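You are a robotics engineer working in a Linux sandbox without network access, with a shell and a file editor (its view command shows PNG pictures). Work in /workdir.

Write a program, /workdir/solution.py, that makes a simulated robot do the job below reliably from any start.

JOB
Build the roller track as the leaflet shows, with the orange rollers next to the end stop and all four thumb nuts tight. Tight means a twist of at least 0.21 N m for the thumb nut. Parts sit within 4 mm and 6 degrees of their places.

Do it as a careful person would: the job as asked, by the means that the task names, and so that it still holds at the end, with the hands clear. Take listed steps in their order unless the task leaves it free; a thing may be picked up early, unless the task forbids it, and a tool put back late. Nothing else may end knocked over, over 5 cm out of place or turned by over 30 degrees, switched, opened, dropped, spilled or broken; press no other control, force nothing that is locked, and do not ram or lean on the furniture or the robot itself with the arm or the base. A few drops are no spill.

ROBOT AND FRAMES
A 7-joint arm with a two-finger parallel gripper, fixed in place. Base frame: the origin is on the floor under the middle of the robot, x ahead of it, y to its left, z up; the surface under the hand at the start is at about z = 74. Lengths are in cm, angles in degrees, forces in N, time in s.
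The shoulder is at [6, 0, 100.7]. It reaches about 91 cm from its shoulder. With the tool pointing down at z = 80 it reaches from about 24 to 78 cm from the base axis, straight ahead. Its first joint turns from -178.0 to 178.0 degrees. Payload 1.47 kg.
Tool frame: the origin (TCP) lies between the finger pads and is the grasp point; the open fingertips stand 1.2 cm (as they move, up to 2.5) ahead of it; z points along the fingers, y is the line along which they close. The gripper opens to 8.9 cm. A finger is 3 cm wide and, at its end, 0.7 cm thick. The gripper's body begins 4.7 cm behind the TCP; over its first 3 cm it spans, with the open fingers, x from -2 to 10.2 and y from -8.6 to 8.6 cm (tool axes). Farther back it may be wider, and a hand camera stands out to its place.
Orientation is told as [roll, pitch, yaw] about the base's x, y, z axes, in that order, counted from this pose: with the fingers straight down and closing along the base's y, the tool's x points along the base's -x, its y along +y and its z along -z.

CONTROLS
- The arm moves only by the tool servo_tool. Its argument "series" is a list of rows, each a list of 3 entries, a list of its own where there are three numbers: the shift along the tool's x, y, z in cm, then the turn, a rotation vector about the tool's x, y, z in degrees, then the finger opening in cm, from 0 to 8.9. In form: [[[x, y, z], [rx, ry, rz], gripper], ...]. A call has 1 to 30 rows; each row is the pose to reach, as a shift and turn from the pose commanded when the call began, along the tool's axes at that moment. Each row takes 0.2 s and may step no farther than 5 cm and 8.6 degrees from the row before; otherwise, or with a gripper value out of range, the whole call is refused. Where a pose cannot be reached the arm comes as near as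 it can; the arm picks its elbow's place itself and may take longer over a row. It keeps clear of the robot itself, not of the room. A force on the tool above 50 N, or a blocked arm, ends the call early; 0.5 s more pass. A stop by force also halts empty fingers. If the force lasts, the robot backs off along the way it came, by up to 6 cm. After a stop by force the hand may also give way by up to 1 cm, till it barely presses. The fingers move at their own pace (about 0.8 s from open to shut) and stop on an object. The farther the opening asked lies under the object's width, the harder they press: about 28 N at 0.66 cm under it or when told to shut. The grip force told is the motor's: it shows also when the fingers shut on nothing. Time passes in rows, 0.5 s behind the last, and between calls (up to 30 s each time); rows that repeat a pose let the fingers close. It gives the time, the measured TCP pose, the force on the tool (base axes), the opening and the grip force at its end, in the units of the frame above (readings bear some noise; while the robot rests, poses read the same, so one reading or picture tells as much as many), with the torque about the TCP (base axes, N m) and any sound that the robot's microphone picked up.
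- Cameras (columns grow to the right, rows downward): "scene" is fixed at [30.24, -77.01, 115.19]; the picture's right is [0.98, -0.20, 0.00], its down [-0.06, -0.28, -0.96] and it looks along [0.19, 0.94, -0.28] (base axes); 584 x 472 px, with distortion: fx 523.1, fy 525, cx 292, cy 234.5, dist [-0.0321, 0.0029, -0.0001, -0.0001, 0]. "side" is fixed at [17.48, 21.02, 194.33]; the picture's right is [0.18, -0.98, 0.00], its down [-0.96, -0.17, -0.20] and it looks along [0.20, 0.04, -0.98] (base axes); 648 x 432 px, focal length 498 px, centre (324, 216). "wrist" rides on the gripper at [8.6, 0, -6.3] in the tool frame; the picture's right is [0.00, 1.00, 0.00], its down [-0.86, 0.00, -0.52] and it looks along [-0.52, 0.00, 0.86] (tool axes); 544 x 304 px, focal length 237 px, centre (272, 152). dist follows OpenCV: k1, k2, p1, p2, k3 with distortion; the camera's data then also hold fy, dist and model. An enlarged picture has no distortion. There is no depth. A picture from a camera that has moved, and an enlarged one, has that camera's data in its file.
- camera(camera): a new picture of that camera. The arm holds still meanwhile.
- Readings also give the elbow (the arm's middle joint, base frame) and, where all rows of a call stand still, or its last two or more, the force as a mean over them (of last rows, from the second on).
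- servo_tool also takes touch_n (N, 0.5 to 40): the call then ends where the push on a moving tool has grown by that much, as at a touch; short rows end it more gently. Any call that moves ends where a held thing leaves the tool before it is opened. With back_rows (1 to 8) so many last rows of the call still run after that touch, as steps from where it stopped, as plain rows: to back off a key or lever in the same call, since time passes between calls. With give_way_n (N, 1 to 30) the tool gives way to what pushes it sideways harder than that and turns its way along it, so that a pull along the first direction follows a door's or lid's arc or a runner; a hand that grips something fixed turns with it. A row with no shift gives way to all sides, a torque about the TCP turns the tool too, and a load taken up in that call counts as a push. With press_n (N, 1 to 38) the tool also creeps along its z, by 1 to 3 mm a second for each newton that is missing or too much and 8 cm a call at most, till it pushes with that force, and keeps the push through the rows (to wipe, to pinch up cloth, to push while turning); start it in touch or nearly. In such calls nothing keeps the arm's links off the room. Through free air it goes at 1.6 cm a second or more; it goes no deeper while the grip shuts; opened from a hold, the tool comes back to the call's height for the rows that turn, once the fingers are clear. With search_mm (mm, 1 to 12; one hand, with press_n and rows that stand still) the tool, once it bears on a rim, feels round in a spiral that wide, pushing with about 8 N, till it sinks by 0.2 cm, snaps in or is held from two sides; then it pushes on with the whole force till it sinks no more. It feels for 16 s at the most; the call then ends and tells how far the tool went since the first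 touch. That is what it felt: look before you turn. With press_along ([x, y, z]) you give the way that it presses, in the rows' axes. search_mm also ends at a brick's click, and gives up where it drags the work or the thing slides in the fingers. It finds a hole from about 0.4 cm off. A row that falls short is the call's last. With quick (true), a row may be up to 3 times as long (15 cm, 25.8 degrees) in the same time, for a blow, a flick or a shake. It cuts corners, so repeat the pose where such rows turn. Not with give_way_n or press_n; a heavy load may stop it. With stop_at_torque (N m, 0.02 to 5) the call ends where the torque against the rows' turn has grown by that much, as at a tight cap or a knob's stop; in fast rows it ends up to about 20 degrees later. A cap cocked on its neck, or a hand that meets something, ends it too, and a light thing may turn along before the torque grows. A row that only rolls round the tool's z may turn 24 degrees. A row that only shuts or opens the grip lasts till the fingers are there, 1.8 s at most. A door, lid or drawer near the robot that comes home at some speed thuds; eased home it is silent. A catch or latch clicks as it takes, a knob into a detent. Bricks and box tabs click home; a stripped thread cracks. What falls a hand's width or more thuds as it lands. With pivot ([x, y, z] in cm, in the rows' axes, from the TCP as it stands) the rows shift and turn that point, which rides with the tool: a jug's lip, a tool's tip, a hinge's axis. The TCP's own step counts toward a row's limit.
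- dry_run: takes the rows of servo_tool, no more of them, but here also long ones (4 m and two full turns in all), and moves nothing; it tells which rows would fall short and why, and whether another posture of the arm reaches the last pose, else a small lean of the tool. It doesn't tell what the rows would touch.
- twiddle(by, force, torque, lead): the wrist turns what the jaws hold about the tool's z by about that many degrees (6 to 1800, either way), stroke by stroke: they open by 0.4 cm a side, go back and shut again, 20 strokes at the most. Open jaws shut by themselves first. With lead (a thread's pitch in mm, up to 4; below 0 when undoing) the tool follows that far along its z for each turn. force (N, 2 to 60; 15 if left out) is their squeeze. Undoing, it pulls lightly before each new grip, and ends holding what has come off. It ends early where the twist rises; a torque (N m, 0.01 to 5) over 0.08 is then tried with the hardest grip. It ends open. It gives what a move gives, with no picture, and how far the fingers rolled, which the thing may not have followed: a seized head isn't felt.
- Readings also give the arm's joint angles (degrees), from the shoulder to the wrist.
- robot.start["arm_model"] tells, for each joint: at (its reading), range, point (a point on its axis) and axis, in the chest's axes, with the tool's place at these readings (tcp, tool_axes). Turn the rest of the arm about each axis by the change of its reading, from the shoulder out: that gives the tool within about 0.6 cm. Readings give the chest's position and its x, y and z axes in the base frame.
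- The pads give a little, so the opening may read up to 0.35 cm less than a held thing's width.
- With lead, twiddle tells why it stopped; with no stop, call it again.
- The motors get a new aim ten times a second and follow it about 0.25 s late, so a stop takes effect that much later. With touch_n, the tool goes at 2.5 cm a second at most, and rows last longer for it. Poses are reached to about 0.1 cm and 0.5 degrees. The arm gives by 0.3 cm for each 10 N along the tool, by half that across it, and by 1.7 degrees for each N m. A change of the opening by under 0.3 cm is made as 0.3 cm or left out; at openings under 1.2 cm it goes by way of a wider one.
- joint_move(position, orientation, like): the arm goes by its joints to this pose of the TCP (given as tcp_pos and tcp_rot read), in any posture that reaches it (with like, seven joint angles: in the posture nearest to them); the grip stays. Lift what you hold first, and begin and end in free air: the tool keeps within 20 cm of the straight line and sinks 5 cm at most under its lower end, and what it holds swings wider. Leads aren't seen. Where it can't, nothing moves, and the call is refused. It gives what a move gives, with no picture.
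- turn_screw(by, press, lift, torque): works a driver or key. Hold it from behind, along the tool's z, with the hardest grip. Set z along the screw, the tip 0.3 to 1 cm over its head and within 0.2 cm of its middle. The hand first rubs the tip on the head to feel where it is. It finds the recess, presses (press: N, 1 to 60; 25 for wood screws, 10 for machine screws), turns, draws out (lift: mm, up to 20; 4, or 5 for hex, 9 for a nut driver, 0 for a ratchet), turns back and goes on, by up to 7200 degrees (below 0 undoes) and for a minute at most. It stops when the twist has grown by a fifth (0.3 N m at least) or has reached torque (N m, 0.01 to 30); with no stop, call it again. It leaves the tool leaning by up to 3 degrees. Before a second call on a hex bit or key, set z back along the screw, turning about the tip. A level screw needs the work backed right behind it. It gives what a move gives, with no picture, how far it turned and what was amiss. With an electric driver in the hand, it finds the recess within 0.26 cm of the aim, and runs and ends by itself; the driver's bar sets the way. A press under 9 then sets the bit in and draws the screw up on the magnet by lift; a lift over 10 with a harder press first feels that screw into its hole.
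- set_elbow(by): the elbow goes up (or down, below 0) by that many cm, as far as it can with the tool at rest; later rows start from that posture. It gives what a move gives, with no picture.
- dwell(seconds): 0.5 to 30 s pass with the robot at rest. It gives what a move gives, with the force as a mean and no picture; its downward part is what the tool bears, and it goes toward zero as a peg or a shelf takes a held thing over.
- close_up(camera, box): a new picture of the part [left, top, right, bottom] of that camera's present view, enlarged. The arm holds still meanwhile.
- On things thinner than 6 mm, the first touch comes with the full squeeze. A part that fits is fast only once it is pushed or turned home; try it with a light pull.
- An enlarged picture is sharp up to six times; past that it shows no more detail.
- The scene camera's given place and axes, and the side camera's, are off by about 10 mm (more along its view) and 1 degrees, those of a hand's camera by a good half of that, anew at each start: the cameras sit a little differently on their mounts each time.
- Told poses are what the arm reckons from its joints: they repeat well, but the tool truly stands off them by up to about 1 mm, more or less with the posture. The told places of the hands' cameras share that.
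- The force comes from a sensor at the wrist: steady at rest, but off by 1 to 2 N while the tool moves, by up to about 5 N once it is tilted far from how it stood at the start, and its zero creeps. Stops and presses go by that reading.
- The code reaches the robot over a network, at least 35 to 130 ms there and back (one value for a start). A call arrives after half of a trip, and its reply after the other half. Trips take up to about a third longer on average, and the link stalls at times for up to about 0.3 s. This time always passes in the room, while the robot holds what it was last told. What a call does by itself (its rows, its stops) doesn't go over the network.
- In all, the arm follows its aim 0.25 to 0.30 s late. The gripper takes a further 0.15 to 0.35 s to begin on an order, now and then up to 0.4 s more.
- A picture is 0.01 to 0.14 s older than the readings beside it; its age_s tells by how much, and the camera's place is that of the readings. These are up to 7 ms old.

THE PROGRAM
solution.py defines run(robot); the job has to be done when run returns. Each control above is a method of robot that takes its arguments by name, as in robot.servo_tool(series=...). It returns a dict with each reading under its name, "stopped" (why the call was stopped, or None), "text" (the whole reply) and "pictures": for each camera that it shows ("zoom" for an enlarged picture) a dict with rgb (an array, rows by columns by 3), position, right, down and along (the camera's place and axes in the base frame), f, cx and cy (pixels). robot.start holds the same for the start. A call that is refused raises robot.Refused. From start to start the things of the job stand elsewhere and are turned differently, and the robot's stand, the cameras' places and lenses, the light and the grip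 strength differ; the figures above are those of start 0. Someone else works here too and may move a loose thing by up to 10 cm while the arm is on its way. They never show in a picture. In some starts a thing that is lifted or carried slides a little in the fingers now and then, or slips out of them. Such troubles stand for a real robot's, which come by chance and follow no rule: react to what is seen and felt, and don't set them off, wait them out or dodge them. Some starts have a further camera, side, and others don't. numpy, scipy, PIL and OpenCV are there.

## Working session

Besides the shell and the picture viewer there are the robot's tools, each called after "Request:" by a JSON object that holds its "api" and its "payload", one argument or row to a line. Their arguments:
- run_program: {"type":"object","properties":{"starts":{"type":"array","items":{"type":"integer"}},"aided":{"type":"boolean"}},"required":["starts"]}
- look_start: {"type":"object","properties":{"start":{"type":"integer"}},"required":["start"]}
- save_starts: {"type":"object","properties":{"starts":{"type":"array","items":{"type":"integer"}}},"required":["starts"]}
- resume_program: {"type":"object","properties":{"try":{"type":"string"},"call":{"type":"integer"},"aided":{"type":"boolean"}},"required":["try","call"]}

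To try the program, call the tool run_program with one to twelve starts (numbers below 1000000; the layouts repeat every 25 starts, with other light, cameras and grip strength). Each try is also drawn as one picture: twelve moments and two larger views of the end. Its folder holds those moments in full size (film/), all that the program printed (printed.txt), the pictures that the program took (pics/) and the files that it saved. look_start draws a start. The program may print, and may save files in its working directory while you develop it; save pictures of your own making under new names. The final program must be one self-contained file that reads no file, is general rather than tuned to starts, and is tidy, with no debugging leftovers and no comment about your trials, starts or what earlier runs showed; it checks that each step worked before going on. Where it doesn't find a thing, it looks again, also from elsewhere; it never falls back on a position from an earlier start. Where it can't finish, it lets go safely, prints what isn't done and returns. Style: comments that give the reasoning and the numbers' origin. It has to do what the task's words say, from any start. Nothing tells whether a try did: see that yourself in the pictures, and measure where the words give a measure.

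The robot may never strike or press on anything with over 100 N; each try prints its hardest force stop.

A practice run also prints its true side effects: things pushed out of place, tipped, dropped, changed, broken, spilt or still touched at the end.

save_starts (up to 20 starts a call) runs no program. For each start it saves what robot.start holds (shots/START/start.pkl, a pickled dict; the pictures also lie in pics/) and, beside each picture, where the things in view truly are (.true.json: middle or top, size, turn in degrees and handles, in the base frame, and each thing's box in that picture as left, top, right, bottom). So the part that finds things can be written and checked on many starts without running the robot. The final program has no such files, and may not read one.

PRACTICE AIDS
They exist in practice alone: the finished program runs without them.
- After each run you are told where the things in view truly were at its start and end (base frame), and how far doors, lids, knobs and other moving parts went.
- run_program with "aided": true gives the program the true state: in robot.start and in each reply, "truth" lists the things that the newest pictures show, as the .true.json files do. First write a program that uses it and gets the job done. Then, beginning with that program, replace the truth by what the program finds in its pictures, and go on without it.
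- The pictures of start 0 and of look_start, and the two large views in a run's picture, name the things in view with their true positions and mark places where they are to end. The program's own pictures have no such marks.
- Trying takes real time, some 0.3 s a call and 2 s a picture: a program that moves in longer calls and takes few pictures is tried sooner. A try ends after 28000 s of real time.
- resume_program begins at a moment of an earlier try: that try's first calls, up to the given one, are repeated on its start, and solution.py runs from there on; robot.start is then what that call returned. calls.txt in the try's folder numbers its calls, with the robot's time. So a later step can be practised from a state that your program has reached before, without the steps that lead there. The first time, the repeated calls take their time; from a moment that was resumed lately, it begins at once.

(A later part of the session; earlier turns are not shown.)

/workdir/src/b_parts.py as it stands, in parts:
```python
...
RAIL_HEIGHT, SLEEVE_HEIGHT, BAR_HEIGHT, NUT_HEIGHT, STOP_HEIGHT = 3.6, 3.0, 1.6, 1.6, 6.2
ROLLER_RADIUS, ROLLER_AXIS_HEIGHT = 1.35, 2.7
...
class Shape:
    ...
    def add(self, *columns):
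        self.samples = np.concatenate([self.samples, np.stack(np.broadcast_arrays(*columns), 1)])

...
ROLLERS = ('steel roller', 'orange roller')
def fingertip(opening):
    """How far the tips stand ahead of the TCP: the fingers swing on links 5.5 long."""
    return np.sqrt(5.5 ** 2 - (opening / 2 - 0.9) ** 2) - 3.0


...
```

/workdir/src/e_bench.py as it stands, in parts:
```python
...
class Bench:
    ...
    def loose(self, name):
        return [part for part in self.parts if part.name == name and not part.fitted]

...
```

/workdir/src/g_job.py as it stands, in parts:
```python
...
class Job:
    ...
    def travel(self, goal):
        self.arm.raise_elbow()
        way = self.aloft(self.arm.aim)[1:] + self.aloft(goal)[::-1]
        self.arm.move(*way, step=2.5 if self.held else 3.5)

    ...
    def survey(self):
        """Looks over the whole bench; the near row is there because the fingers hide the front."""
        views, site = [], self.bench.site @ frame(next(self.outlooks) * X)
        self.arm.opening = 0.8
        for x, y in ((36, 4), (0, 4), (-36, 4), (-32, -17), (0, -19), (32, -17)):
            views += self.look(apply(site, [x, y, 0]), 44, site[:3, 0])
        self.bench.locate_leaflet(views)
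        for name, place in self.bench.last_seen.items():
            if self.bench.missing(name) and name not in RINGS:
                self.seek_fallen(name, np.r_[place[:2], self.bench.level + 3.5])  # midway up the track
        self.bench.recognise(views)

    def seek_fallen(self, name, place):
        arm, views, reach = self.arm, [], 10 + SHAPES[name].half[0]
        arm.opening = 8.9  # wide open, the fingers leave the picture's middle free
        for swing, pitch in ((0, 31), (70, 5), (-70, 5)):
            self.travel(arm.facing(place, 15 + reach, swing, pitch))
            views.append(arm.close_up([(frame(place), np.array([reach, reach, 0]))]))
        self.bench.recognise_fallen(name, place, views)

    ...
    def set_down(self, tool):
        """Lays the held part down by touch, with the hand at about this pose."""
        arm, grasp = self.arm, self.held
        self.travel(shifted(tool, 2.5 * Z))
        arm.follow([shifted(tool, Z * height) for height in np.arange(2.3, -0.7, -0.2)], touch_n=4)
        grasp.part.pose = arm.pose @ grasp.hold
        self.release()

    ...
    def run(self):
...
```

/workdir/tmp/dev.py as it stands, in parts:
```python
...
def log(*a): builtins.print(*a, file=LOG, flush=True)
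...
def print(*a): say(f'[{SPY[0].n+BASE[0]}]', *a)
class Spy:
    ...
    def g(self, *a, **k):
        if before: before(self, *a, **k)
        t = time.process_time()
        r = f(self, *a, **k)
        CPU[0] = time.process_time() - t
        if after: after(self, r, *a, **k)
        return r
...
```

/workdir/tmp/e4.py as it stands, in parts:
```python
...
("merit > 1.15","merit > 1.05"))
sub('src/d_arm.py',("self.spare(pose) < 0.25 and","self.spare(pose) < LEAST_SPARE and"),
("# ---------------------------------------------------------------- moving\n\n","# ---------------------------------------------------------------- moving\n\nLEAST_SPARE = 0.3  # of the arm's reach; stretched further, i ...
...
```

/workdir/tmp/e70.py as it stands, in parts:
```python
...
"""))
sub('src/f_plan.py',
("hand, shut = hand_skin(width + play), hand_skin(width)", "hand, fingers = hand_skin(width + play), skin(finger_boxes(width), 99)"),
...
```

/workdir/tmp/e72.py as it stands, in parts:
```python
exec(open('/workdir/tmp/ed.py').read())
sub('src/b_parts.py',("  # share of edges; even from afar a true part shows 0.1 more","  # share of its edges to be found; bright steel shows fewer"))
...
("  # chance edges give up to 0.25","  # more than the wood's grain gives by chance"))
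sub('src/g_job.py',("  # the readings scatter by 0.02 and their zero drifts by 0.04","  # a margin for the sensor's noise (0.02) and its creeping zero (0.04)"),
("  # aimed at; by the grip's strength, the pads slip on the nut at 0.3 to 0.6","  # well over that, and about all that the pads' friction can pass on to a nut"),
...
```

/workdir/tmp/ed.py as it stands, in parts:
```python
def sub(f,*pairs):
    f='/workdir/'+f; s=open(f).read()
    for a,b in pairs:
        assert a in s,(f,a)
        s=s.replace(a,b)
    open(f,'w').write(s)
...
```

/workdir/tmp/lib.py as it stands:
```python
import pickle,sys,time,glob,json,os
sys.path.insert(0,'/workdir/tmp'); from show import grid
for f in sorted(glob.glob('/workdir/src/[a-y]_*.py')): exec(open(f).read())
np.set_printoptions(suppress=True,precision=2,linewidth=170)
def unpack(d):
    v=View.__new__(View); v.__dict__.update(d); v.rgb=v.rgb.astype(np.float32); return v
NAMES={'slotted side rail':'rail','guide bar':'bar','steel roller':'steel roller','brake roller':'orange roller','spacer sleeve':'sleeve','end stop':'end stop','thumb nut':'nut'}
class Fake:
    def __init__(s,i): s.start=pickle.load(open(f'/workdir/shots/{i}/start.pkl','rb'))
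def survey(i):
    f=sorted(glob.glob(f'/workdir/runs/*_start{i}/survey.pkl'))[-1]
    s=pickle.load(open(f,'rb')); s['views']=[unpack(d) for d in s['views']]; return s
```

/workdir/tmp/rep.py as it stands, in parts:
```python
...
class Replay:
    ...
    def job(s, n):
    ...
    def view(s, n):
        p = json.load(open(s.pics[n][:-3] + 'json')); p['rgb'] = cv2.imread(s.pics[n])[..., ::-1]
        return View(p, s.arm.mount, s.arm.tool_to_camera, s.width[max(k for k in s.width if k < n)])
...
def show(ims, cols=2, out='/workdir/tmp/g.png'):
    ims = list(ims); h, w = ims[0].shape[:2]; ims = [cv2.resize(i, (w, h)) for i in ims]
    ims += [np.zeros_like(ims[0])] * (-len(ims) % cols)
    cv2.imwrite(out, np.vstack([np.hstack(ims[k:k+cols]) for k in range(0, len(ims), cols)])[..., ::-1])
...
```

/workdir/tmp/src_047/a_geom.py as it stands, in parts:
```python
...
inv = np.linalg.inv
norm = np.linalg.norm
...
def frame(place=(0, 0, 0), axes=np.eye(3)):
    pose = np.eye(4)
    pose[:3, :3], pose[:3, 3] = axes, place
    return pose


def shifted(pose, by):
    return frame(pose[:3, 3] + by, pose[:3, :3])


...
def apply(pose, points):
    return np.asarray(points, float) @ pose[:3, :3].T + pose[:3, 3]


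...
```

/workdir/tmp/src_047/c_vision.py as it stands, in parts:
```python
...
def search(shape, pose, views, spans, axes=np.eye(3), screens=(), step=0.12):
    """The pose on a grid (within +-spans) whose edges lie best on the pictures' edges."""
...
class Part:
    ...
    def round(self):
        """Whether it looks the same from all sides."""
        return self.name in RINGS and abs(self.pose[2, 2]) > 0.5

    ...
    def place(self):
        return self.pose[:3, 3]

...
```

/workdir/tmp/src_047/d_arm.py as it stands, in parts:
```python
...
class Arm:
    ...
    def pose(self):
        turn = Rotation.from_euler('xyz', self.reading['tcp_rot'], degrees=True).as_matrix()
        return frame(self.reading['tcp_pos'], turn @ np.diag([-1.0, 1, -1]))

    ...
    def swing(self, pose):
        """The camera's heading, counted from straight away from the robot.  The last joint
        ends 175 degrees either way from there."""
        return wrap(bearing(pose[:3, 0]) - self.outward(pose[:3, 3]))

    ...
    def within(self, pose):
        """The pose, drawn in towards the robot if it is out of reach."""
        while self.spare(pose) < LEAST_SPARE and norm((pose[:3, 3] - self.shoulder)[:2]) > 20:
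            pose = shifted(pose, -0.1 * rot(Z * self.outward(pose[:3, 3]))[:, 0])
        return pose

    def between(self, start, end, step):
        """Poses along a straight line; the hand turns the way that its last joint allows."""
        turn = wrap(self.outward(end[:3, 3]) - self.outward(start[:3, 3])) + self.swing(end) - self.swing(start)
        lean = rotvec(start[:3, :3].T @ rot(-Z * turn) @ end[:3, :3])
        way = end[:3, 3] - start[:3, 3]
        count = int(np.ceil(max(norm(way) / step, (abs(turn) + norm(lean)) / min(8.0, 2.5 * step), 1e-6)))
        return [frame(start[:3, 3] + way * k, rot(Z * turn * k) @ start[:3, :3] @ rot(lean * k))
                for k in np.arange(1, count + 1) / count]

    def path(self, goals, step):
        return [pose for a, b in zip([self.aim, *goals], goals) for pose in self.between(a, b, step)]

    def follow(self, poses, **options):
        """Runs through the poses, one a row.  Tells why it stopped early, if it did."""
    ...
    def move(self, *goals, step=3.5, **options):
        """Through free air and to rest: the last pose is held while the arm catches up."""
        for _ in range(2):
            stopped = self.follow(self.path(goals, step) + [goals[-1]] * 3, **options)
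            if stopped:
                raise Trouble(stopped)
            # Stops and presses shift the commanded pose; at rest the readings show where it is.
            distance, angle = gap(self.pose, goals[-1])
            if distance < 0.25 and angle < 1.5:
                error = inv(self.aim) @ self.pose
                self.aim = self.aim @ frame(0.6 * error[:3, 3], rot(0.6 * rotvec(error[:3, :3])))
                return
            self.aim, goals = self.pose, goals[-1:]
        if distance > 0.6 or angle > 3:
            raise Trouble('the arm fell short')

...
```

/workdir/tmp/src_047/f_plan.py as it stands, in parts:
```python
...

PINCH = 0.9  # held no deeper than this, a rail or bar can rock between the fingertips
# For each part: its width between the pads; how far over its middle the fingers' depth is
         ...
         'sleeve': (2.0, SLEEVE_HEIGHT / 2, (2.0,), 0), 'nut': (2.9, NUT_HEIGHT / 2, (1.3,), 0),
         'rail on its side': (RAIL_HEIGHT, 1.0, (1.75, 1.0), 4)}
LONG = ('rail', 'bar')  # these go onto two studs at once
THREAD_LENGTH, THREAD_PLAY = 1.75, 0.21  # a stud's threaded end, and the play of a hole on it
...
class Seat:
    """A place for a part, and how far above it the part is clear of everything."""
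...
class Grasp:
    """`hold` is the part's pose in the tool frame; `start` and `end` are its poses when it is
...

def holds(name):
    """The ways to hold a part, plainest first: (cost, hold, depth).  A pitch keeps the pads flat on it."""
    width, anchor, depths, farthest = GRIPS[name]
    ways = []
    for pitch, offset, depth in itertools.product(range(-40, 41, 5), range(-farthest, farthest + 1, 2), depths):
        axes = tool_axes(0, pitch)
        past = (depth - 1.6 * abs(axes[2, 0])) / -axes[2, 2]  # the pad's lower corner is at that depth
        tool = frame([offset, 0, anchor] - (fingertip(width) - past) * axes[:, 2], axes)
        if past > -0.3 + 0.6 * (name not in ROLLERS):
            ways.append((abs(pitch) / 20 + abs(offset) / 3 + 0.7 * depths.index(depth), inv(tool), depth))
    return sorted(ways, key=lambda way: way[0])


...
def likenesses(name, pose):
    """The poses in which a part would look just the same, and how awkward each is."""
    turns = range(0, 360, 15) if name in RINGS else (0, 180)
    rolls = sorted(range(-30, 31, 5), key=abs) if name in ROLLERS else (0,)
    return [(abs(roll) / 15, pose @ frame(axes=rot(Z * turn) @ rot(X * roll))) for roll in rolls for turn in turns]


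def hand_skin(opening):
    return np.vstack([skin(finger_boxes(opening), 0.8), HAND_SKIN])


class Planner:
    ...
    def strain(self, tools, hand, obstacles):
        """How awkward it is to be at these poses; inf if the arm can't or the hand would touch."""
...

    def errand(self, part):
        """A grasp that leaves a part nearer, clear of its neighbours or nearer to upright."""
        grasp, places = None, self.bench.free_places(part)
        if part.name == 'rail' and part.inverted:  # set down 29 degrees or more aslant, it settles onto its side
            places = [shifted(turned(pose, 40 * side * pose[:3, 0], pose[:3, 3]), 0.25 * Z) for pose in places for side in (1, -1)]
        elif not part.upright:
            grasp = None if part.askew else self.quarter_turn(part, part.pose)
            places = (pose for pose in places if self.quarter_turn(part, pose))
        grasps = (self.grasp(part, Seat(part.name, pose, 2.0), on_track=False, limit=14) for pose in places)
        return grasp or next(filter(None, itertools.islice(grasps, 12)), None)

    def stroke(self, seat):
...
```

```bash
cd /workdir; f=runs/047_start131/log.txt; n=$(grep -n "SAY \[96\]" $f | cut -d: -f1); sed -n "$((n-9)),$((n+40))p" $f | cut -c1-250; echo ......; f=runs/047_start128/log.txt;  n=$(grep -n "SAY \[439\]" $f | cut -d: -f1); sed -n "$((n-7)),$((n+2))p" $f | cut -c1-250
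```

```text
PLAN rail at [-47.4    1.08   1.  ] p25 tip[0.8  0.   0.08] r0/0 sw-29/89 o3.2 cpu0.3
  #89 t161 set_e 0 {'by': 30} p[-41.23  -1.14  25.82] F[-0.5, -0.3, 0.1] M[0.04, -0.08, -0.04] w3.15 g0.1 J[19, 46, 14, 56, 23, 63, -80] out of reach, approached as far as the arm can: row 1
  #90 t166 servo 25  p[-47.13  -0.86   6.92] F[-0.4, -0.6, 0.0] M[0.09, -0.07, 0.04] w3.15 g0.2 J[54, 64, -26, 56, 11, 43, 32] 
MEASURE rail loose [ 0.02 -0.04  0.  ] [ 0.    0.   -0.01] q0.86 TRUE[0.04 0.02 0.03] yaw-172.0 tilt0
  #92 t168 servo 4  p[-47.13  -0.62   6.49] F[-0.2, -0.4, 0.0] M[0.05, -0.06, 0.02] w3.15 g0.1 J[54, 65, -26, 54, 11, 43, 32] 
  #93 t171 servo 12 {'touch_n': 5} p[-47.37   0.88   3.3 ] F[-0.4, -0.6, -0.1] M[0.09, -0.09, 0.04] w3.15 g0.0 J[50, 73, -24, 44, 11, 45, 32] 
  #94 t173 servo 4  p[-47.37   0.88   3.31] F[-0.4, -0.8, 0.2] M[0.11, -0.11, 0.03] w2.0 g28.0 J[50, 73, -24, 44, 11, 45, 32] 
INSPECT rail [-0.03  0.04  0.08] [-0.02  0.14 -0.14] q0.95 TRUE[-0.02  0.09  0.01] yaw-172.0 tilt0
  #96 t175 servo 30  p[-47.32   0.82  13.95] F[-0.4, -0.3, 0.0] M[0.02, -0.08, 0.01] w0.0 g22.4 J[50, 65, -25, 41, 10, 55, 31] stopped in row 5: the held thing left the tool
SAY [96] Trouble: stopped in row 5: the held thing left the tool; the commanded pose is now the measured one
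  #97 t177 servo 4  p[-47.32   0.8   13.97] F[-0.7, -0.8, -0.1] M[0.1, -0.13, 0.03] w0.6 g0.1 J[50, 65, -25, 40, 10, 56, 31] 
  #98 t179 servo 7  p[-47.11  -0.84  17.58] F[0.0, -0.8, -0.2] M[0.11, -0.04, 0.04] w0.6 g0.2 J[53, 58, -25, 48, 9, 55, 31] 
  #99 t180 set_e 0 {'by': 30} p[-47.12  -0.85  17.62] F[-0.3, -0.6, 0.1] M[0.07, -0.05, 0.02] w0.6 g0.0 J[46, 56, -11, 49, -5, 55, 36] out of reach, approached as far as the arm can: row 1
  #100 t187 servo 30  p[41.05 -0.08 34.13] F[-0.5, -1.1, 0.4] M[0.15, -0.08, 0.08] w0.81 g0.0 J[-30, 40, -16, 52, 33, 67, -47] 
  #101 t188 servo 5  p[41.05 -0.07 34.1 ] F[-0.2, -0.8, 0.0] M[0.09, -0.06, 0.05] w0.81 g0.1 J[-30, 40, -16, 52, 33, 67, -47] 
  #106 t194 servo 20  p[ 5.09 -0.05 34.15] F[-0.3, -0.8, 0.1] M[0.1, -0.07, 0.05] w0.81 g0.0 J[10, 6, -15, 102, 6, 41, -8] 
  #111 t198 servo 20  p[-30.96  -0.09  34.03] F[-0.3, -0.9, 0.0] M[0.11, -0.06, 0.06] w0.81 g0.1 J[34, 25, -4, 75, -17, 54, 38] 
  #116 t203 servo 16  p[-26.91 -21.07  34.16] F[-0.1, -0.6, -0.1] M[0.09, -0.05, 0.05] w0.81 g0.1 J[44, -14, -3, 121, -26, 52, 54] 
  #121 t208 servo 19  p[  5.   -23.12  34.17] F[-0.4, -0.6, -0.2] M[0.08, -0.1, 0.04] w0.81 g0.0 J[32, -47, -30, 142, -31, 52, 18] 
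  #126 t209 set_e 0 {'by': 30} p[  5.05 -23.11  34.16] F[-0.4, -0.8, 0.1] M[0.11, -0.08, 0.04] w0.81 g0.2 J[4, -40, -10, 143, -5, 46, -2] out of reach, approached as far as the arm can: row 1
  #127 t214 servo 19  p[ 37.08 -21.02  34.27] F[-0.3, -0.5, 0.0] M[0.07, -0.07, 0.03] w0.81 g0.2 J[18, -6, -64, 109, 21, 54, -56] 
LEAFLET [-9.37 16.54 -0.8 ] [ 0.    0.   -9.33] 0.7810945273631841
  #132 t216 set_e 0 {'by': 30} p[ 37.08 -21.02  34.27] F[-0.6, -0.7, -0.1] M[0.1, -0.12, 0.04] w0.81 g0.0 J[18, -6, -64, 109, 21, 54, -56] out of reach, approached as far as the arm can: row 1
  #133 t223 servo 30  p[-44.86  -2.14  34.31] F[-0.5, -0.5, 0.3] M[0.06, -0.06, 0.0] w8.83 g0.0 J[39, 37, -3, 56, 2, 56, -1] 
  #134 t225 servo 4  p[-44.84  -2.15  34.3 ] F[-0.6, -0.5, 0.0] M[0.07, -0.11, -0.01] w8.83 g0.1 J[39, 37, -3, 56, 2, 56, -1] 
  #136 t230 servo 22  p[-50.77 -10.33  32.32] F[-0.6, -0.6, -0.3] M[0.1, -0.11, -0.01] w8.83 g0.2 J[39, 40, 10, 51, -5, 67, -62] 
  #138 t232 servo 30  p[-47.64  -8.24  32.19] F[-0.8, -0.9, -0.1] M[0.13, -0.12, -0.01] w8.83 g0.1 J[42, 53, 3, 25, -5, 86, -38] out of reach, approached as far as the arm can: row 8 (row 8: the arm is stretched; short by 0.5 cm and 3.0 degrees)
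  #139 t233 servo 2  p[-47.64  -8.24  32.19] F[-0.6, -0.6, 0.3] M[0.08, -0.09, 0.0] w8.83 g0.1 J[42, 54, 3, 25, -5, 86, -38] 
  #140 t235 servo 22  p[-47.05  -8.03  32.1 ] F[-0.3, -0.8, 0.1] M[0.11, -0.06, 0.01] w8.83 g0.1 J[42, 55, 3, 21, -5, 88, -35] out of reach, approached as far as the arm can: row 1 (row 1: the arm is stretched; short by 0.5 cm and 3.0 degrees)
SAY [140] Trouble: the arm fell short
  #141 t237 servo 4  p[-47.15  -8.1   32.07] F[-0.3, -0.7, -0.2] M[0.11, -0.07, 0.01] w8.83 g0.1 J[42, 55, 3, 21, -5, 88, -35] 
  #142 t239 servo 7  p[-45.67 -10.01  35.94] F[-0.2, -0.6, -0.2] M[0.09, -0.04, 0.0] w8.83 g0.1 J[43, 44, -1, 36, -2, 85, -36] 
  #143 t247 servo 30  p[31.03 -0.21 33.84] F[-0.3, -0.7, 0.1] M[0.09, -0.07, 0.04] w0.87 g0.1 J[-8, 25, -30, 77, 34, 57, -45] 
  #144 t248 servo 2  p[31.03 -0.22 33.85] F[-0.4, -0.7, 0.0] M[0.08, -0.07, 0.04] w0.87 g0.1 J[-8, 25, -30, 77, 34, 57, -45] 
  #145 t249 servo 4  p[31.06 -0.09 34.17] F[-0.3, -0.6, 0.0] M[0.07, -0.07, 0.03] w0.87 g0.1 J[-8, 26, -30, 76, 34, 58, -45] 
  #150 t250 set_e 0 {'by': 30} p[31.06 -0.09 34.18] F[-0.5, -0.7, -0.1] M[0.09, -0.11, 0.04] w0.87 g0.1 J[-8, 26, -30, 76, 34, 58, -45] out of reach, approached as far as the arm can: row 1
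  #151 t251 set_e 0 {'by': 30} p[31.06 -0.09 34.17] F[-0.5, -0.7, 0.0] M[0.09, -0.1, 0.04] w0.87 g0.1 J[-8, 26, -30, 76, 34, 58, -45] out of reach, approached as far as the arm can: row 1
  #152 t256 servo 20  p[-4.93 -0.11 34.19] F[-0.3, -0.5, 0.0] M[0.05, -0.07, 0.03] w0.87 g0.0 J[26, 7, -21, 101, -1, 41, 6] 
  #157 t261 servo 20  p[-40.99  -0.08  34.02] F[-0.3, -1.1, -0.3] M[0.14, -0.1, 0.07] w0.87 g0.1 J[47, 44, -16, 45, -8, 67, 39] 
  #162 t265 servo 16  p[-36.92 -21.11  34.13] F[-0.3, -1.1, -0.4] M[0.14, -0.09, 0.07] w0.87 g0.0 J[66, 0, -15, 106, -28, 57, 62] 
  #167 t270 servo 19  p[ -4.94 -23.08  34.2 ] F[-0.2, -0.6, -0.3] M[0.08, -0.07, 0.03] w0.87 g0.1 J[53, -47, -31, 140, -42, 58, 41] 
  #172 t272 set_e 0 {'by': 30} p[ -4.92 -23.07  34.19] F[-0.4, -0.5, -0.3] M[0.07, -0.1, 0.03] w0.87 g0.0 J[22, -39, -9, 142, -17, 48, 22] out of reach, approached as far as the arm can: row 1
  #173 t276 servo 19  p[ 27.06 -21.03  34.26] F[-0.1, -1.1, -0.1] M[0.13, -0.05, 0.07] w0.87 g0.1 J[27, -32, -54, 124, -15, 48, -22] 
LEAFLET [-9.28 16.57 -0.8 ] [ 0.    0.   -9.19] 0.7979274611398963
  #178 t279 set_e 0 {'by': 30} p[ 27.04 -21.01  34.25] F[0.0, -0.8, -0.3] M[0.1, -0.06, 0.05] w0.87 g0.1 J[0, -21, -34, 124, 8, 47, -39] out of reach, approached as far as the arm can: row 1
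  #179 t286 servo 30  p[-44.88  -2.17  34.39] F[-0.2, -0.8, -0.1] M[0.1, -0.07, 0.02] w8.88 g0.1 J[31, 37, 10, 57, -8, 56, 3] 
  #180 t287 servo 1  p[-44.87  -2.17  34.39] F[-0.1, -0.7, -0.3] M[0.1, -0.06, 0.03] w8.88 g0.2 J[31, 37, 10, 57, -8, 56, 3] 
  #182 t292 servo 22  p[-50.74 -10.26  32.36] F[0.2, -1.1, -0.2] M[0.15, 0.0, 0.03] w8.88 g0.0 J[33, 42, 22, 50, -14, 68, -58] 
  #184 t295 servo 30  p[-47.96  -8.33  32.21] F[-0.1, -0.5, -0.5] M[0.08, -0.04, 0.01] w8.88 g0.0 J[39, 52, 12, 28, -13, 84, -37] out of reach, approached as far as the arm can: row 8 (row 8: the arm is stretched; short by 0.7 cm and 5.0 degrees)
  #185 t296 servo 2  p[-47.95  -8.33  32.26] F[0.0, -0.5, -0.4] M[0.08, -0.03, 0.01] w8.88 g0.1 J[39, 52, 13, 28, -13, 84, -37] 
......
  #431 t802 set_e 0 {'by': 30} p[ 36.92 -20.91  34.2 ] F[-0.4, 0.0, 0.7] M[0.0, 0.02, -0.02] w0.82 g0.0 J[13, -5, -51, 110, 20, 50, -48] out of reach, approached as far as the arm can: row 1
  #432 t810 servo 30  p[-43.35  -8.39  34.43] F[-0.4, -0.1, 0.8] M[-0.02, 0.02, -0.05] w8.87 g0.0 J[39, 42, 1, 48, -1, 59, 0] 
  #433 t811 servo 3  p[-43.34  -8.38  34.42] F[-0.4, -0.2, 0.8] M[-0.02, 0.02, -0.04] w8.87 g0.0 J[39, 42, 1, 48, -1, 59, 0] 
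  #435 t816 servo 22  p[-47.49 -18.33  31.76] F[-0.3, -0.1, 0.6] M[-0.03, 0.01, -0.04] w8.87 g0.1 J[40, 32, 11, 66, -6, 56, -61] 
  #437 t820 servo 30  p[-41.73 -13.81  31.66] F[-0.8, 0.0, 0.7] M[-0.03, -0.06, -0.04] w8.87 g0.1 J[42, 53, 1, 26, -2, 88, -14] out of reach, approached as far as the arm can: row 13 (row 13: the arm is stretched; short by 0.4 cm and 3.0 degrees)
  #438 t821 servo 4  p[-41.74 -13.8   31.67] F[-0.4, 0.1, 0.7] M[-0.04, -0.02, -0.04] w8.87 g0.1 J[42, 52, 1, 27, -2, 87, -14] 
  #439 t822 servo 18  p[-40.95 -13.44  31.56] F[-0.1, 0.0, 0.5] M[0.0, 0.03, -0.02] w8.87 g0.1 J[42, 52, 0, 27, -2, 87, -9] out of reach, approached as far as the arm can: row 2 (row 2: the arm is stretched; short by 0.8 cm and 6.0 degrees)
SAY [439] Trouble: the arm fell short
  #440 t824 servo 4  p[-40.96 -13.46  31.55] F[-0.2, 0.1, 0.4] M[-0.02, 0.01, -0.04] w8.87 g0.1 J[42, 52, 0, 27, -2, 88, -9] 
  #441 t826 servo 7  p[-39.51 -15.25  35.5 ] F[-0.3, 0.0, 0.7] M[-0.03, -0.01, -0.03] w8.87 g0.1 J[42, 44, 0, 34, -2, 88, -9] 
```

```bash
cd /workdir && f=runs/047_start126/log.txt; n=$(grep -n "SAY \[193\]" $f | cut -d: -f1); sed -n "$((n-11)),$((n+2))p" $f | cut -c1-220; grep -n "PLAN\|ERRAND\|STATE" $f | tail -12 | cut -c1-160; grep -h -A3 "INSPECT orange" runs/047_start125/log.txt | head -8 | cut -c1-150; cat > tmp/t66.py <<'E'
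exec(open('/workdir/tmp/rep.py').read())
r=Replay('047_start126'); job=r.job(r.states[-1][1])
ks=[k for k in sorted(r.pics) if k>r.states[-1][1]][:4]
show([r.view(k).rgb.astype(np.uint8) for k in (ks[0],ks[2],ks[1],ks[3])],2)
for p in job.bench.parts:
    if 'roller' in p.name: print(p.name,p.place,p.heading,p.fitted,p.askew)
print([g[:3,3] for g in job.bench.grooves])
E
python3 tmp/t66.py
```

```text
PLAN steel roller at [37.87 13.13  1.35] p30 tip[-6.11  0.    0.18] r20/0 sw-76/-54 o3.9000000000000004 cpu6.5
ERRAND steel roller (np.float64(0.9), np.float64(1.0), array([37.87, 13.13,  1.35]), array([ 38.2 , -13.97,   1.35])) cpu6.6
  #185 t362 servo 30  p[28.5  11.1   6.83] F[-0.3, 0.3, -0.2] M[-0.07, -0.04, 0.03] w3.91 g0.1 J[0, 72, -41, 53, 19, 37, 75] 
  #186 t363 servo 1  p[28.5  11.11  6.85] F[-0.3, 0.3, -0.2] M[-0.06, -0.04, 0.04] w3.91 g0.0 J[0, 72, -41, 53, 19, 37, 75] 
MEASURE steel roller loose [-0.02  0.1   0.  ] [ 0.    0.   -0.29] q0.78 TRUE[-0.1  -0.06  0.04] yaw165.0 tilt90
  #188 t364 servo 4  p[28.82 11.22  6.46] F[-0.2, 0.3, -0.2] M[-0.08, -0.04, 0.02] w3.91 g0.0 J[-1, 72, -41, 52, 19, 37, 75] 
  #189 t367 servo 12 {'touch_n': 5} p[30.53 12.29  3.53] F[-0.1, 0.4, -0.4] M[-0.1, -0.02, 0.02] w3.91 g0.0 J[-8, 82, -40, 35, 18, 42, 78] 
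  #190 t369 servo 4  p[30.54 12.28  3.52] F[-0.7, 0.4, -0.5] M[-0.1, -0.05, 0.03] w2.72 g20.9 J[-8, 82, -40, 35, 18, 42, 78] 
INSPECT steel roller [0.   0.   0.05] [-0.    0.   -0.34] q0.62 TRUE[-0.07 -0.05  0.05] yaw178.0 tilt90
  #192 t370 set_e 0 {'by': 30} p[30.5  12.29  3.52] F[-0.7, 0.1, -0.4] M[-0.07, -0.02, 0.0] w2.72 g21.0 J[-11, 80, -31, 36, 6, 41, 82] out of reach, approached as far as the arm can: row 1
  #193 t375 servo 25  p[ 30.8  -14.08   6.22] F[-0.3, 0.4, 0.0] M[-0.09, -0.04, 0.04] w0.0 g16.2 J[8, 37, -41, 113, -9, 25, 73] stopped in row 23: the held thing left the tool
SAY [193] Trouble: stopped in row 23: the held thing left the tool; the commanded pose is now the measured one
  #194 t377 servo 4  p[ 30.78 -14.09   6.21] F[-0.5, 0.3, -0.2] M[-0.09, -0.05, 0.06] w0.61 g0.0 J[8, 37, -41, 113, -9, 25, 73] 
  #195 t379 servo 7  p[ 28.81 -14.1    9.66] F[0.0, 0.3, -0.4] M[-0.1, 0.01, 0.01] w0.61 g0.1 J[14, 32, -45, 115, -11, 29, 74] 
230:STATE 268
235:PLAN steel roller NONE cpu14.3
236:PLAN steel roller NONE cpu17.7
237:PLAN steel roller NONE cpu7.8
238:PLAN steel roller NONE cpu1.6
239:ERRAND steel roller None cpu27.1
244:STATE 277
249:PLAN steel roller NONE cpu15.0
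250:PLAN steel roller NONE cpu17.5
251:PLAN steel roller NONE cpu7.9
252:PLAN steel roller NONE cpu1.6
253:ERRAND steel roller None cpu27.0
INSPECT orange roller [-0.07 -0.02  0.08] [0.   0.   0.22] q0.72 TRUE[-0.17  0.05  0.03] yaw-126.0 tilt90
  #208 t396 set_e 0 {'by': 30} p[ 40.69 -11.45   3.03] F[0.7, 0.5, 0.0] M[-0.01, 0.03, 0.04] w2.76 g25.6 J[5, 52, -15, 73, 14, 57, 11] out of reach, a
  #209 t402 servo 28  p[6.94 0.1  7.22] F[0.3, 0.3, -1.7] M[-0.03, 0.05, 0.01] w2.72 g25.6 J[26, 29, 2, 103, -1, 48, -16] 
TRACK  [ 0.03 -0.01  0.  ] [ 0.    0.   -0.18] q0.65 max0.08 cpu0.1
INSPECT orange roller [ 0.03 -0.    0.01] [0.   0.   0.02] q0.72 TRUE[-0.09 -0.02  0.02] yaw-52.0 tilt90
  #212 t404 servo 4  p[6.94 0.08 7.03] F[0.2, 0.2, -1.6] M[-0.02, 0.03, 0.02] w2.72 g26.0 J[26, 29, 2, 103, -1, 48, -16] 
  #213 t408 servo 18 {'touch_n': 5} p[6.84 0.05 4.36] F[0.6, 0.4, -1.4] M[-0.03, 0.09, 0.01] w2.72 g26.0 J[26, 32, 2, 104, -2, 44, -16] stopped in row
LOWER h0.03 [0.05 0.06]
steel roller [68.59  7.53 77.51] -0.016240298923722373 True False
steel roller [68.59  2.93 77.51] -0.016240298923722373 True False
steel roller [68.59 -1.67 77.51] -0.016240298923722373 True False
orange roller [ 65.64 -42.67  76.16] 86.80928474463899 False False
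orange roller [ 54.82 -42.26  76.16] 87.44436241486383 False False
steel roller [ 57.57 -42.62  76.16] 87.26833492903866 False False
[array([ 81.68, -41.91,  76.16]), array([ 54.6 , -42.16,  76.16]), array([ 65.47, -42.05,  76.16]), array([ 70.88, -42.  ,  76.16]), array([ 60.06, -42.14,  76.16]), array([ 76.27, -41.96,  76.16])]
```

View /workdir/tmp/g.png

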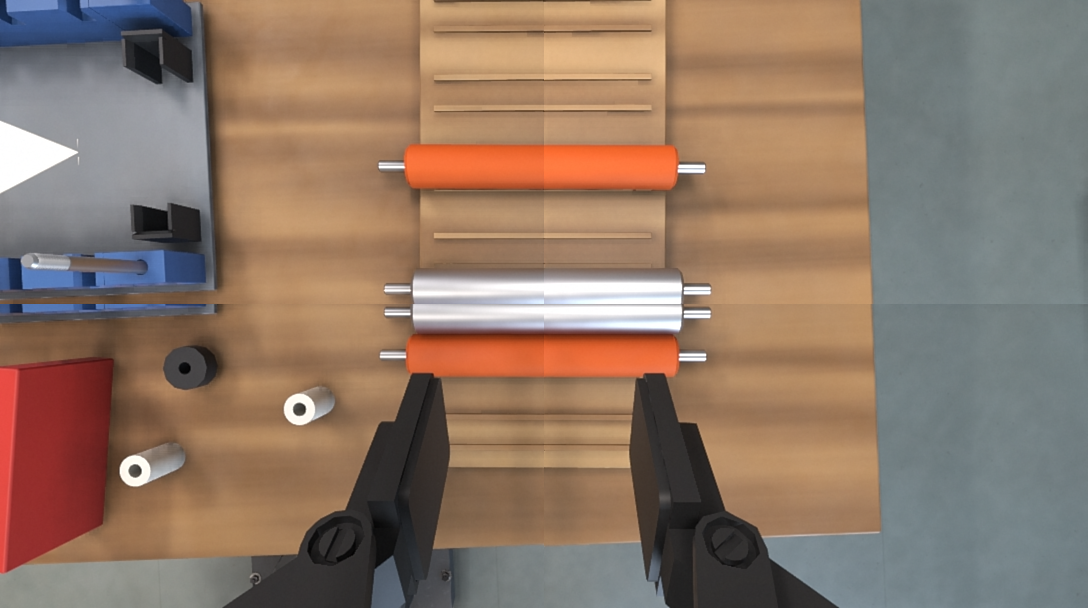

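```bash
cd /workdir && cat > tmp/t67.py <<'E'
import glob,re
from collections import Counter
C=Counter()
for f in sorted(glob.glob('runs/0[234]*_start*/log.txt')):
    L=open(f).read().split('\n'); plan=None; g=None; last=None
    for k,l in enumerate(L):
        if l.startswith('PLAN') and 'NONE' not in l: plan=l
        if l.startswith('  #') and 'servo 4' in l and (m:=re.search(r' g([\d.]+) ',l)) and float(m[1])>15 and plan and plan is not last:
            g=m[1]; last=plan
            if 'roller' in plan: C[(plan.split()[1],round(abs(float(re.search(r'tip\[ *(\S+)',plan)[1]))/2)*2)]+=1
        if l.startswith('  #') and 'left the tool' in l:
            print(f[5:-8],plan[5:85],'g',g,re.search(r'servo (\d+)',l)[1],re.search(r'row \d+',l)[0])
print(sorted(C.items()))
E
python3 tmp/t67.py; grep -n "ERRAND\|SAY" runs/047_start126/log.txt | head -8 | cut -c1-170; grep -h -A3 "INSPECT steel" runs/047_start125/log.txt | head -4 | cut -c1-150
```

```text
031_start10 rail at [-27.95  -1.61   1.  ] p-0 tip[ 0.   0.  -0.6] r0/0 sw-41/82 o3.2 cpu0.0 g 28.2 28 row 7
031_start30 rail at [-28.3   -2.41   1.  ] p-0 tip[ 0.   0.  -0.6] r0/0 sw-18/-82 o3.2 cpu0. g 28.0 29 row 5
031_start30 rail at [-28.55  -2.57   1.  ] p-0 tip[ 0.   0.  -0.6] r0/0 sw-16/-82 o3.2 cpu0. g 28.0 29 row 5
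033_start29 rail at [-22.63  -7.81   1.  ] p-15 tip[-0.53  0.   -0.19] r0/0 sw-3/101 o3.2 cp g 25.1 28 row 4
033_start36 nut at [  0.79 -14.94   0.  ] p5 tip[ 0.1   0.   -0.39] r0/0 sw52/-31 o4.1 cpu1. g 28.0 22 row 5
037_start51 rail at [-22.48  -5.98   1.  ] p-0 tip[ 0.   0.  -0.6] r0/0 sw-18/-86 o3.2 cpu0. g 28.2 27 row 5
037_start51 sleeve at [  1.78 -16.86   0.7 ] p10 tip[ 0.3   0.   -0.22] r0/0 sw52/-0 o3.2 cp g 27.2 24 row 4
038_start53 bar at [-45.91  -5.09   0.  ] p25 tip[0.32 0.   0.12] r0/0 sw-12/85 o3.400000000 g 27.5 30 row 5
038_start54 steel roller at [35.55  7.56  1.35] p25 tip[-4.03  0.    0.06] r15/15 sw-56/9 o3 g 27.5 28 row 27
038_start59 rail at [-21.08  -2.86   1.  ] p-0 tip[ 0.   0.  -0.6] r0/0 sw-11/-82 o3.2 cpu0. g 27.2 29 row 18
038_start75 sleeve at [-19.56 -23.48   0.7 ] p-0 tip[ 0.   0.  -0.5] r0/0 sw-3/-5 o3.2 cpu1. g 27.5 25 row 10
040_start80 rail at [-23.69  -0.42   1.  ] p-0 tip[ 0.   0.  -0.6] r0/0 sw-17/-80 o3.2 cpu0. g 27.9 27 row 8
042_start80 rail at [-26.92  -0.11   0.2 ] p0 tip[ 0.   -0.87 -0.  ] r90/90 sw-20/46 o4.8 cp g 28.6 29 row 8
044_start102 rail at [-9.15 -2.2   1.8 ] p5 tip[ 0.2   0.   -0.46] r0/0 sw-57/-83 o3.2 cpu0.3 g 27.7 20 row 12
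047_start126 steel roller at [37.87 13.13  1.35] p30 tip[-6.11  0.    0.18] r20/0 sw-76/-54 o g 20.9 25 row 23
047_start127 bar at [-47.47 -10.05   0.  ] p-0 tip[ 0.    0.   -0.55] r0/0 sw-70/-81 o3.40000 g 28.4 30 row 8
047_start128 bar at [-45.88  -5.13   0.  ] p25 tip[0.32 0.   0.12] r0/0 sw-12/85 o3.400000000 g 21.0 30 row 4
047_start129 steel roller at [35.52  7.58  1.35] p25 tip[-4.03  0.    0.06] r15/15 sw-56/10 o g 27.9 28 row 22
047_start131 rail at [-47.4    1.08   1.  ] p25 tip[0.8  0.   0.08] r0/0 sw-29/89 o3.2 cpu0.3 g 28.0 30 row 5
047_start132 bar at [-40.21   4.15   0.  ] p-0 tip[ 0.    0.   -0.55] r0/0 sw-27/-78 o3.40000 g 27.6 29 row 6
[(('orange', 0), 97), (('orange', 2), 1), (('steel', 0), 210), (('steel', 2), 8), (('steel', 4), 15), (('steel', 6), 13)]
152:ERRAND steel roller (np.float64(0.9), np.float64(1.0), array([37.87, 13.13,  1.35]), array([ 38.2 , -13.97,   1.35])) cpu6.6
162:SAY [193] Trouble: stopped in row 23: the held thing left the tool; the commanded pose is now the measured one
182:SAY FALLEN none cpu60 [(array([ 38.73, -10.97,   1.39]), 177.0, 90)]
197:ERRAND steel roller None cpu29.2
198:SAY [248] Trouble: the steel roller cannot be gripped as its place needs
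211:ERRAND steel roller None cpu33.1
212:SAY [257] Trouble: the steel roller cannot be gripped as its place needs
225:ERRAND steel roller None cpu28.4
INSPECT steel roller [ 0.04 -0.02  0.14] [-0.   -0.   -0.13] q0.71 TRUE[-0.05  0.01  0.07] yaw70.0 tilt90
  #128 t239 set_e 0 {'by': 30} p[ 42.73 -16.49   3.  ] F[0.8, 1.6, -0.2] M[0.04, 0.04, 0.0] w2.72 g25.9 J[8, 50, -25, 79, 23, 56, 1] out of reach, app
  #129 t246 servo 30  p[-11.45   0.08  13.69] F[0.4, -0.1, -2.0] M[0.02, 0.06, 0.0] w2.72 g26.0 J[51, 19, -4, 107, 2, 54, 1] 
  #130 t247 servo 6  p[-11.45   0.08   7.42] F[0.4, 0.0, -1.9] M[0.0, 0.06, 0.0] w2.72 g25.9 J[50, 24, -4, 110, 2, 46, 0] 
```

```bash
cd /workdir && cat > tmp/t68.py <<'E'
import glob,re
for f in sorted(glob.glob('runs/0[34]*_start*/log.txt')):
    L=open(f).read().split('\n'); plan=None; last=None
    for k,l in enumerate(L):
        if l.startswith('PLAN') and 'NONE' not in l: plan=l
        if l.startswith('  #') and 'servo 4' in l and (m:=re.search(r' g([\d.]+) ',l)) and float(m[1])>15 and plan and plan is not last:
            last=plan
            if 'roller' in plan and abs(float(re.search(r'tip\[ *(\S+)',plan)[1]))>1:
                out=[]
                for x in L[k+1:k+14]:
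                    if x.startswith('INSPECT'): out.append(re.sub(r'INSPECT \w+ roller | \[[^]]*\] q| yaw\S+','_',x))
                    if 'left the tool' in x: out.append('LOST')
                    if x.startswith(('====','RECOG')): break
                print(f[5:-8].replace('start',''),re.sub(r' +',' ',plan[plan.index(' p')+1:plan.index(' sw')]),'g',m[1],'|',re.sub(r' +',' ',' '.join(out[1:2]+[o for o in out[2:] if o=='LOST'])))
E
python3 tmp/t68.py
```

```text
030_5 p-0 tip[ 4. 0. -0.87] r0/0 g 27.9 | _[ 0.07 -0.05 0.35]_0.89 TRUE[-0.06 -0.03 -0.41]_ tilt87
030_5 p-0 tip[-4. 0. -0.87] r0/0 g 27.9 | _[ 0.33 -0.01 -0.05]_0.81 TRUE[ 0.16 -0.05 -0.08]_ tilt92
031_26 p30 tip[-6.11 0. 0.18] r20/0 g 28.4 | 
033_29 p25 tip[-4.03 0. 0.06] r15/15 g 24.9 | _[-0. 0.05 0.17]_0.57 TRUE[-0.17 0.07 -0.57]_ tilt97
033_29 p20 tip[-1.97 0. -0.07] r10/0 g 24.5 | _[ 0. -0. 0.05]_0.70 TRUE[-0.24 -0.08 -0. ]_ tilt90
033_30 p15 tip[-2. 0. -0.] r20/5 g 28.0 | _[-0. 0.02 0.02]_0.75 TRUE[ 0.13 -0. -0.13]_ tilt90
033_31 p15 tip[-1.88 0. -0.45] r5/0 g 19.3 | _[ 0. -0. -0.06]_0.96 TRUE[-0.1 0.05 0.09]_ tilt91
033_33 p20 tip[-5.97 0. -0.07] r20/0 g 28.1 | 
033_36 p20 tip[-5.97 0. -0.07] r20/0 g 27.6 | 
037_27 p15 tip[-4. 0. -0.] r20/5 g 28.0 | _[-0. 0.03 -0.03]_0.58 TRUE[0.17 0.09 0.01]_ tilt90
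037_31 p15 tip[-1.88 0. -0.45] r5/0 g 19.3 | _[-0. 0. 0.02]_0.86 TRUE[-0.09 0.12 0.08]_ tilt90
037_36 p20 tip[-5.97 0. -0.07] r20/0 g 27.7 | 
037_51 p35 tip[-6.04 0. 0.05] r20/0 g 27.7 | 
038_52 p15 tip[-4. 0. -0.] r20/5 g 23.6 | _[-0. 0.03 0.06]_0.89 TRUE[-0.03 0.13 0.01]_ tilt90
038_54 p25 tip[-4.03 0. 0.06] r15/15 g 27.5 | LOST LOST
038_55 p15 tip[-2. 0. -0.] r20/5 g 28.5 | _[ 0. -0.09 -1.1 ]_0.51 TRUE[-0.14 0.04 -0.33]_ tilt94
038_56 p15 tip[-1.88 0. -0.45] r5/0 g 28.0 | _[0. 0.01 0.05]_0.80 TRUE[ 0.12 0.05 -0.09]_ tilt90
038_58 p20 tip[-5.97 0. -0.07] r20/0 g 21.2 | 
038_61 p20 tip[-5.97 0. -0.07] r20/0 g 25.1 | 
038_76 p35 tip[-6.04 0. 0.05] r20/0 g 28.3 | 
039_54 p10 tip[-3.9 0. -0.59] r4/0 g 27.4 | _[0. 0.02 0.01]_0.71 TRUE[ 0.11 -0.01 -0.05]_ tilt90
040_77 p20 tip[-2.05 0. 0.13] r20/10 g 28.1 | 
040_83 p15 tip[-1.95 0. -0.2 ] r-0/-10 g 27.4 | _[-0. -0. -0.01]_0.74 TRUE[ 0.02 -0.09 -0.26]_ tilt90
040_83 p20 tip[-5.97 0. -0.07] r20/0 g 28.3 | 
040_83 p-0 tip[ 4. 0. -0.87] r0/0 g 28.0 | _[-0.14 0.17 -0.87]_0.60 TRUE[0.1 0.01 0.59]_ tilt98
040_83 p-20 tip[ 3.88 0. -0.32] r0/0 g 27.3 | _[-0.41 0.03 -0.89]_0.50 TRUE[0.1 0.01 0.53]_ tilt100
040_83 p-0 tip[ 4. 0. -0.87] r0/20 g 27.9 | _[ 0.05 0.11 -0.09]_0.55 TRUE[ 0.03 -0.17 0.51]_ tilt99
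040_83 p-0 tip[ 4. 0. -0.62] r20/-5 g 28.1 | _[ 0.04 -0. 0.01]_0.70 TRUE[ 0.07 0.04 -0.22]_ tilt90
046_83 p20 tip[-5.97 0. -0.07] r20/0 g 28.1 | 
046_85 p-0 tip[ 4. 0. -0.87] r-0/0 g 22.0 | _[0.05 0.02 0.05]_0.70 TRUE[-0.09 -0.03 -0.06]_ tilt91
047_126 p30 tip[-6.11 0. 0.18] r20/0 g 20.9 | LOST LOST
047_127 p15 tip[-4. 0. -0.] r20/5 g 28.4 | _[0. 0.02 0. ]_0.71 TRUE[-0.04 0.07 -0.12]_ tilt90
047_129 p25 tip[-4.03 0. 0.06] r15/15 g 27.9 | LOST LOST
047_130 p15 tip[-2. 0. -0.] r20/5 g 27.8 | _[-0. 0. 0.01]_0.88 TRUE[ 0.06 0.08 -0.1 ]_ tilt90
047_133 p15 tip[-6. 0. -0.] r25/0 g 28.4 | 
047_136 p20 tip[-5.97 0. -0.07] r20/0 g 22.7 | 
```

```bash
cd /workdir && cat > tmp/e73.py <<'E'
exec(open('/workdir/tmp/ed.py').read())
sub('src/d_arm.py',
('''        """Through free air and to rest: the last pose is held while the arm catches up."""
        for _ in range(2):
            stopped = self.follow(self.path(goals, step) + [goals[-1]] * 3, **options)
''','''        """Through free air and to rest: the last pose is held while the arm catches up.  Where
        the straight way leads out of reach, as when a leaning hand swings round, it bends inwards."""
        for _ in range(2):
            way = [self.within(pose) for pose in self.path(goals, step)[:-1]] + [goals[-1]]
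            stopped = self.follow(self.path(way, 1.05 * step) + [goals[-1]] * 3, **options)
'''),
("max(norm(way) / step, (abs(turn) + norm(lean)) / min(8.0, 2.5 * step), 1e-6)","max(norm(way) / step, (abs(turn) + norm(lean)) / min(8.3, 2.25 * step), 1e-6)"))
sub('src/f_plan.py',
("""         'rail on its side': (RAIL_HEIGHT, 1.0, (1.75, 1.0), 4)}
""","""         'rail on its side': (RAIL_HEIGHT, 1.0, (1.75, 1.0), 4), 'axle': (AXLE, 0, (1.6, 1.2), 0)}
"""),
("""PINCH = 0.9  #""","""AXLE = 0.8  # a roller's is this thick
PINCH = 0.9  #"""),
("""        if past > -0.3 + 0.6 * (name not in ROLLERS):
""","""        if bears_roller(inv(tool)) if name in ROLLERS else past > 0.3:
"""),
('''def holds(name):''','''def bears_roller(hold):
    """Whether a roller's weight (2 N) can't turn it out of the pads.  They touch it along a line;
    with a friction of 0.4 at the weakest grip (20 N), that bears a lever of twice its length."""
    along = np.arange(-7.3, 7.35, 0.1)
    x, _, z = apply(hold, along[:, None] * X).T
    line = along[(abs(x) < 1.65) & (z < fingertip(2 * ROLLER_RADIUS))]
    return len(line) > 10 and abs(line.mean()) < 2 * 0.1 * len(line)


def holds(name):'''),
('''    def errand(self, part):''','''    def slide(self, part):
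        """The best grasp on a roller's axle for drawing it along its length, by up to 5.3 from the
        tray's middle (any further and it would tip); or None.  The pads stay 0.2 from its body."""
        obstacles, hand, best, limit = self.bench.obstacles(part), hand_skin(2 * AXLE), None, 10.0
        for (cost, hold, _), (extra, start) in itertools.product(holds('axle'), likenesses(part.name, part.pose)):
            groove = min((apply(inv(start), groove[:3, 3]) for groove in self.bench.grooves), key=norm, default=-X)
            way = 5.3 - np.clip(groove[0], 0, 5.3) * (norm(groove) < 7)
            if cost + extra < limit and way > 2 and hold[2, 0] > -0.01:  # the hand leans away from the body
                hold, end = hold @ frame(9.45 * X), start @ frame(-way * X)
                tools = [start @ frame(-way * share * X) @ inv(hold) @ frame(-back * Z)
                         for share in (0, 0.5, 1) for back in (0, 4)]
                cost += extra + self.strain(tools, hand, obstacles)
                if cost < limit:
                    limit, best = cost, Grasp(part, Seat(part.name, end, 0), hold, start, end, AXLE, 2 * AXLE)
        return best

    def errand(self, part):'''),
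("""        return grasp or next(filter(None, itertools.islice(grasps, 12)), None)
""","""        grasp = grasp or next(filter(None, itertools.islice(grasps, 12)), None)
        return self.slide(part) if grasp is None and part.name in ROLLERS else grasp
"""))
sub('src/g_job.py',
("""                self.seek_fallen(name, np.r_[place[:2], self.bench.level + 3.5])  # midway up the track
""","""                with suppress(Trouble):  # the views from above may still show it
                    self.seek_fallen(name, np.r_[place[:2], self.bench.level + 3.5])  # midway up the track
"""),
('''        """Lays the held part down by touch, with the hand at about this pose."""
        arm, grasp = self.arm, self.held
        self.travel(shifted(tool, 2.5 * Z))
        arm.follow([shifted(tool, Z * height) for height in np.arange(2.3, -0.7, -0.2)], touch_n=4)
''','''        """Lays the held part down by touch, with the hand at about this pose.  A roller that is
        held by its axle can't be lifted, so it is drawn there."""
        arm, grasp = self.arm, self.held
        if grasp.width == AXLE:
            arm.follow(arm.path([tool], 0.3) + [tool] * 2, touch_n=8)
        else:
            self.travel(shifted(tool, 2.5 * Z))
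            arm.follow([shifted(tool, Z * height) for height in np.arange(2.3, -0.7, -0.2)], touch_n=4)
'''))
E
python3 tmp/e73.py && cat > tmp/t69.py <<'E'
exec(open('/workdir/tmp/rep.py').read())
import time
from multiprocessing import Pool
def desc(job,g):
    if g is None: return 'NONE'
    t=inv(g.hold); return f"p{np.degrees(np.arcsin(t[2,0])):.0f} tip{apply(t,[0,0,2.5]).round(1)} r{np.degrees(np.arcsin(np.clip(g.start[2,1],-1,1))):.0f} sw{job.arm.swing(g.start@t):.0f}"
def one(run):
    r=Replay(run); out=[]; done=set()
    for nm,n in (r.states if run[-3:]!='126' else r.states[:6]+r.states[-1:]):
        job=r.job(n); b=job.bench
        k,seat=next(((k,s) for k,s in enumerate(b.seats) if s.part is None),(0,None))
        if seat is None or k not in (5,7) or not b.loose(seat.name) or (k in done and run[-3:]!='126'): continue
        done.add(k); t=time.process_time()
        p=min(b.loose(seat.name),key=lambda p:norm(p.place-job.arm.shoulder)); steps=[]
        for _ in range(4):
            g=job.planner.grasp(p,seat) or job.planner.errand(p)
            steps.append(('' if g is None else 'IN ' if g.seat is seat else 'SLIDE ' if g.width==AXLE else 'MOVE ')+desc(job,g))
            if g is None or g.seat is seat: break
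            p.pose=frame(g.end[:3,3],p.pose[:3,:3])
        out.append(f'\n    {k}: '+' -> '.join(steps)+f' {time.process_time()-t:.0f}s')
    return run,''.join(out)
with Pool(2) as P:
    for x in P.imap(one,[os.path.basename(d) for d in sorted(glob.glob('/workdir/runs/047_*')) if d[-3:]!='131']+['038_start56']): print(*x,flush=True)
E
OMP_NUM_THREADS=1 python3 tmp/t69.py
```

```text
047_start125 
    5: IN p15 tip[ 0.1  0.  -0.5] r0 sw-34 1s
    7: IN p5 tip[ 0.1  0.  -0.7] r0 sw-30 0s
047_start126 
    5: NONE 33s
    5: SLIDE p-0 tip[-9.4  0.  -1.6] r0 sw-60 -> IN p15 tip[-3.9  0.  -0.2] r-20 sw-56 93s
047_start127 
    5: MOVE p10 tip[-5.9  0.  -0.3] r20 sw-68 -> IN p-0 tip[ 0.   0.  -0.9] r0 sw-48 18s
    7: IN p20 tip[ 0.   0.  -0.1] r10 sw-63 9s
047_start128 
    5: IN p20 tip[-0.   0.   0.1] r20 sw-69 11s
    7: IN p15 tip[ 0.1  0.  -0.2] r10 sw-63 6s
047_start129 
    5: IN p40 tip[-0.3  0.   0.4] r15 sw-59 10s
    7: IN p25 tip[-0.1  0.   0.3] r10 sw-49 9s
047_start130 
    5: IN p15 tip[-2.  0. -0.] r20 sw-75 12s
    7: IN p15 tip[ 0.1  0.  -0.2] r10 sw-69 6s
047_start132 
    5: IN p10 tip[ 0.1  0.  -0.6] r0 sw-38 1s
    7: IN p5 tip[ 0.1  0.  -0.7] r0 sw-34 0s
047_start133 
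    5: NONE 41s
    7: IN p5 tip[ 0.   0.  -0.3] r15 sw-73 8s
047_start134 
    5: IN p20 tip[ 0.   0.  -0.1] r10 sw-60 9s
    7: IN p15 tip[ 0.1  0.  -0.5] r0 sw-54 2s
047_start135 
    5: IN p-0 tip[ 0.   0.  -0.9] r0 sw-58 0s
    7: IN p-0 tip[ 0.   0.  -0.9] r0 sw-56 0s
047_start136 
    5: SLIDE p-0 tip[-9.4  0.  -1.2] r25 sw-75 -> IN p-0 tip[-4.   0.  -0.9] r25 sw-75 47s
    7: IN p10 tip[ 0.   0.  -0.1] r15 sw-70 10s
038_start56 
    5: IN p15 tip[-1.9  0.  -0.5] r5 sw-45 5s
    7: IN p15 tip[ 0.1  0.  -0.5] r0 sw-40 1s
```

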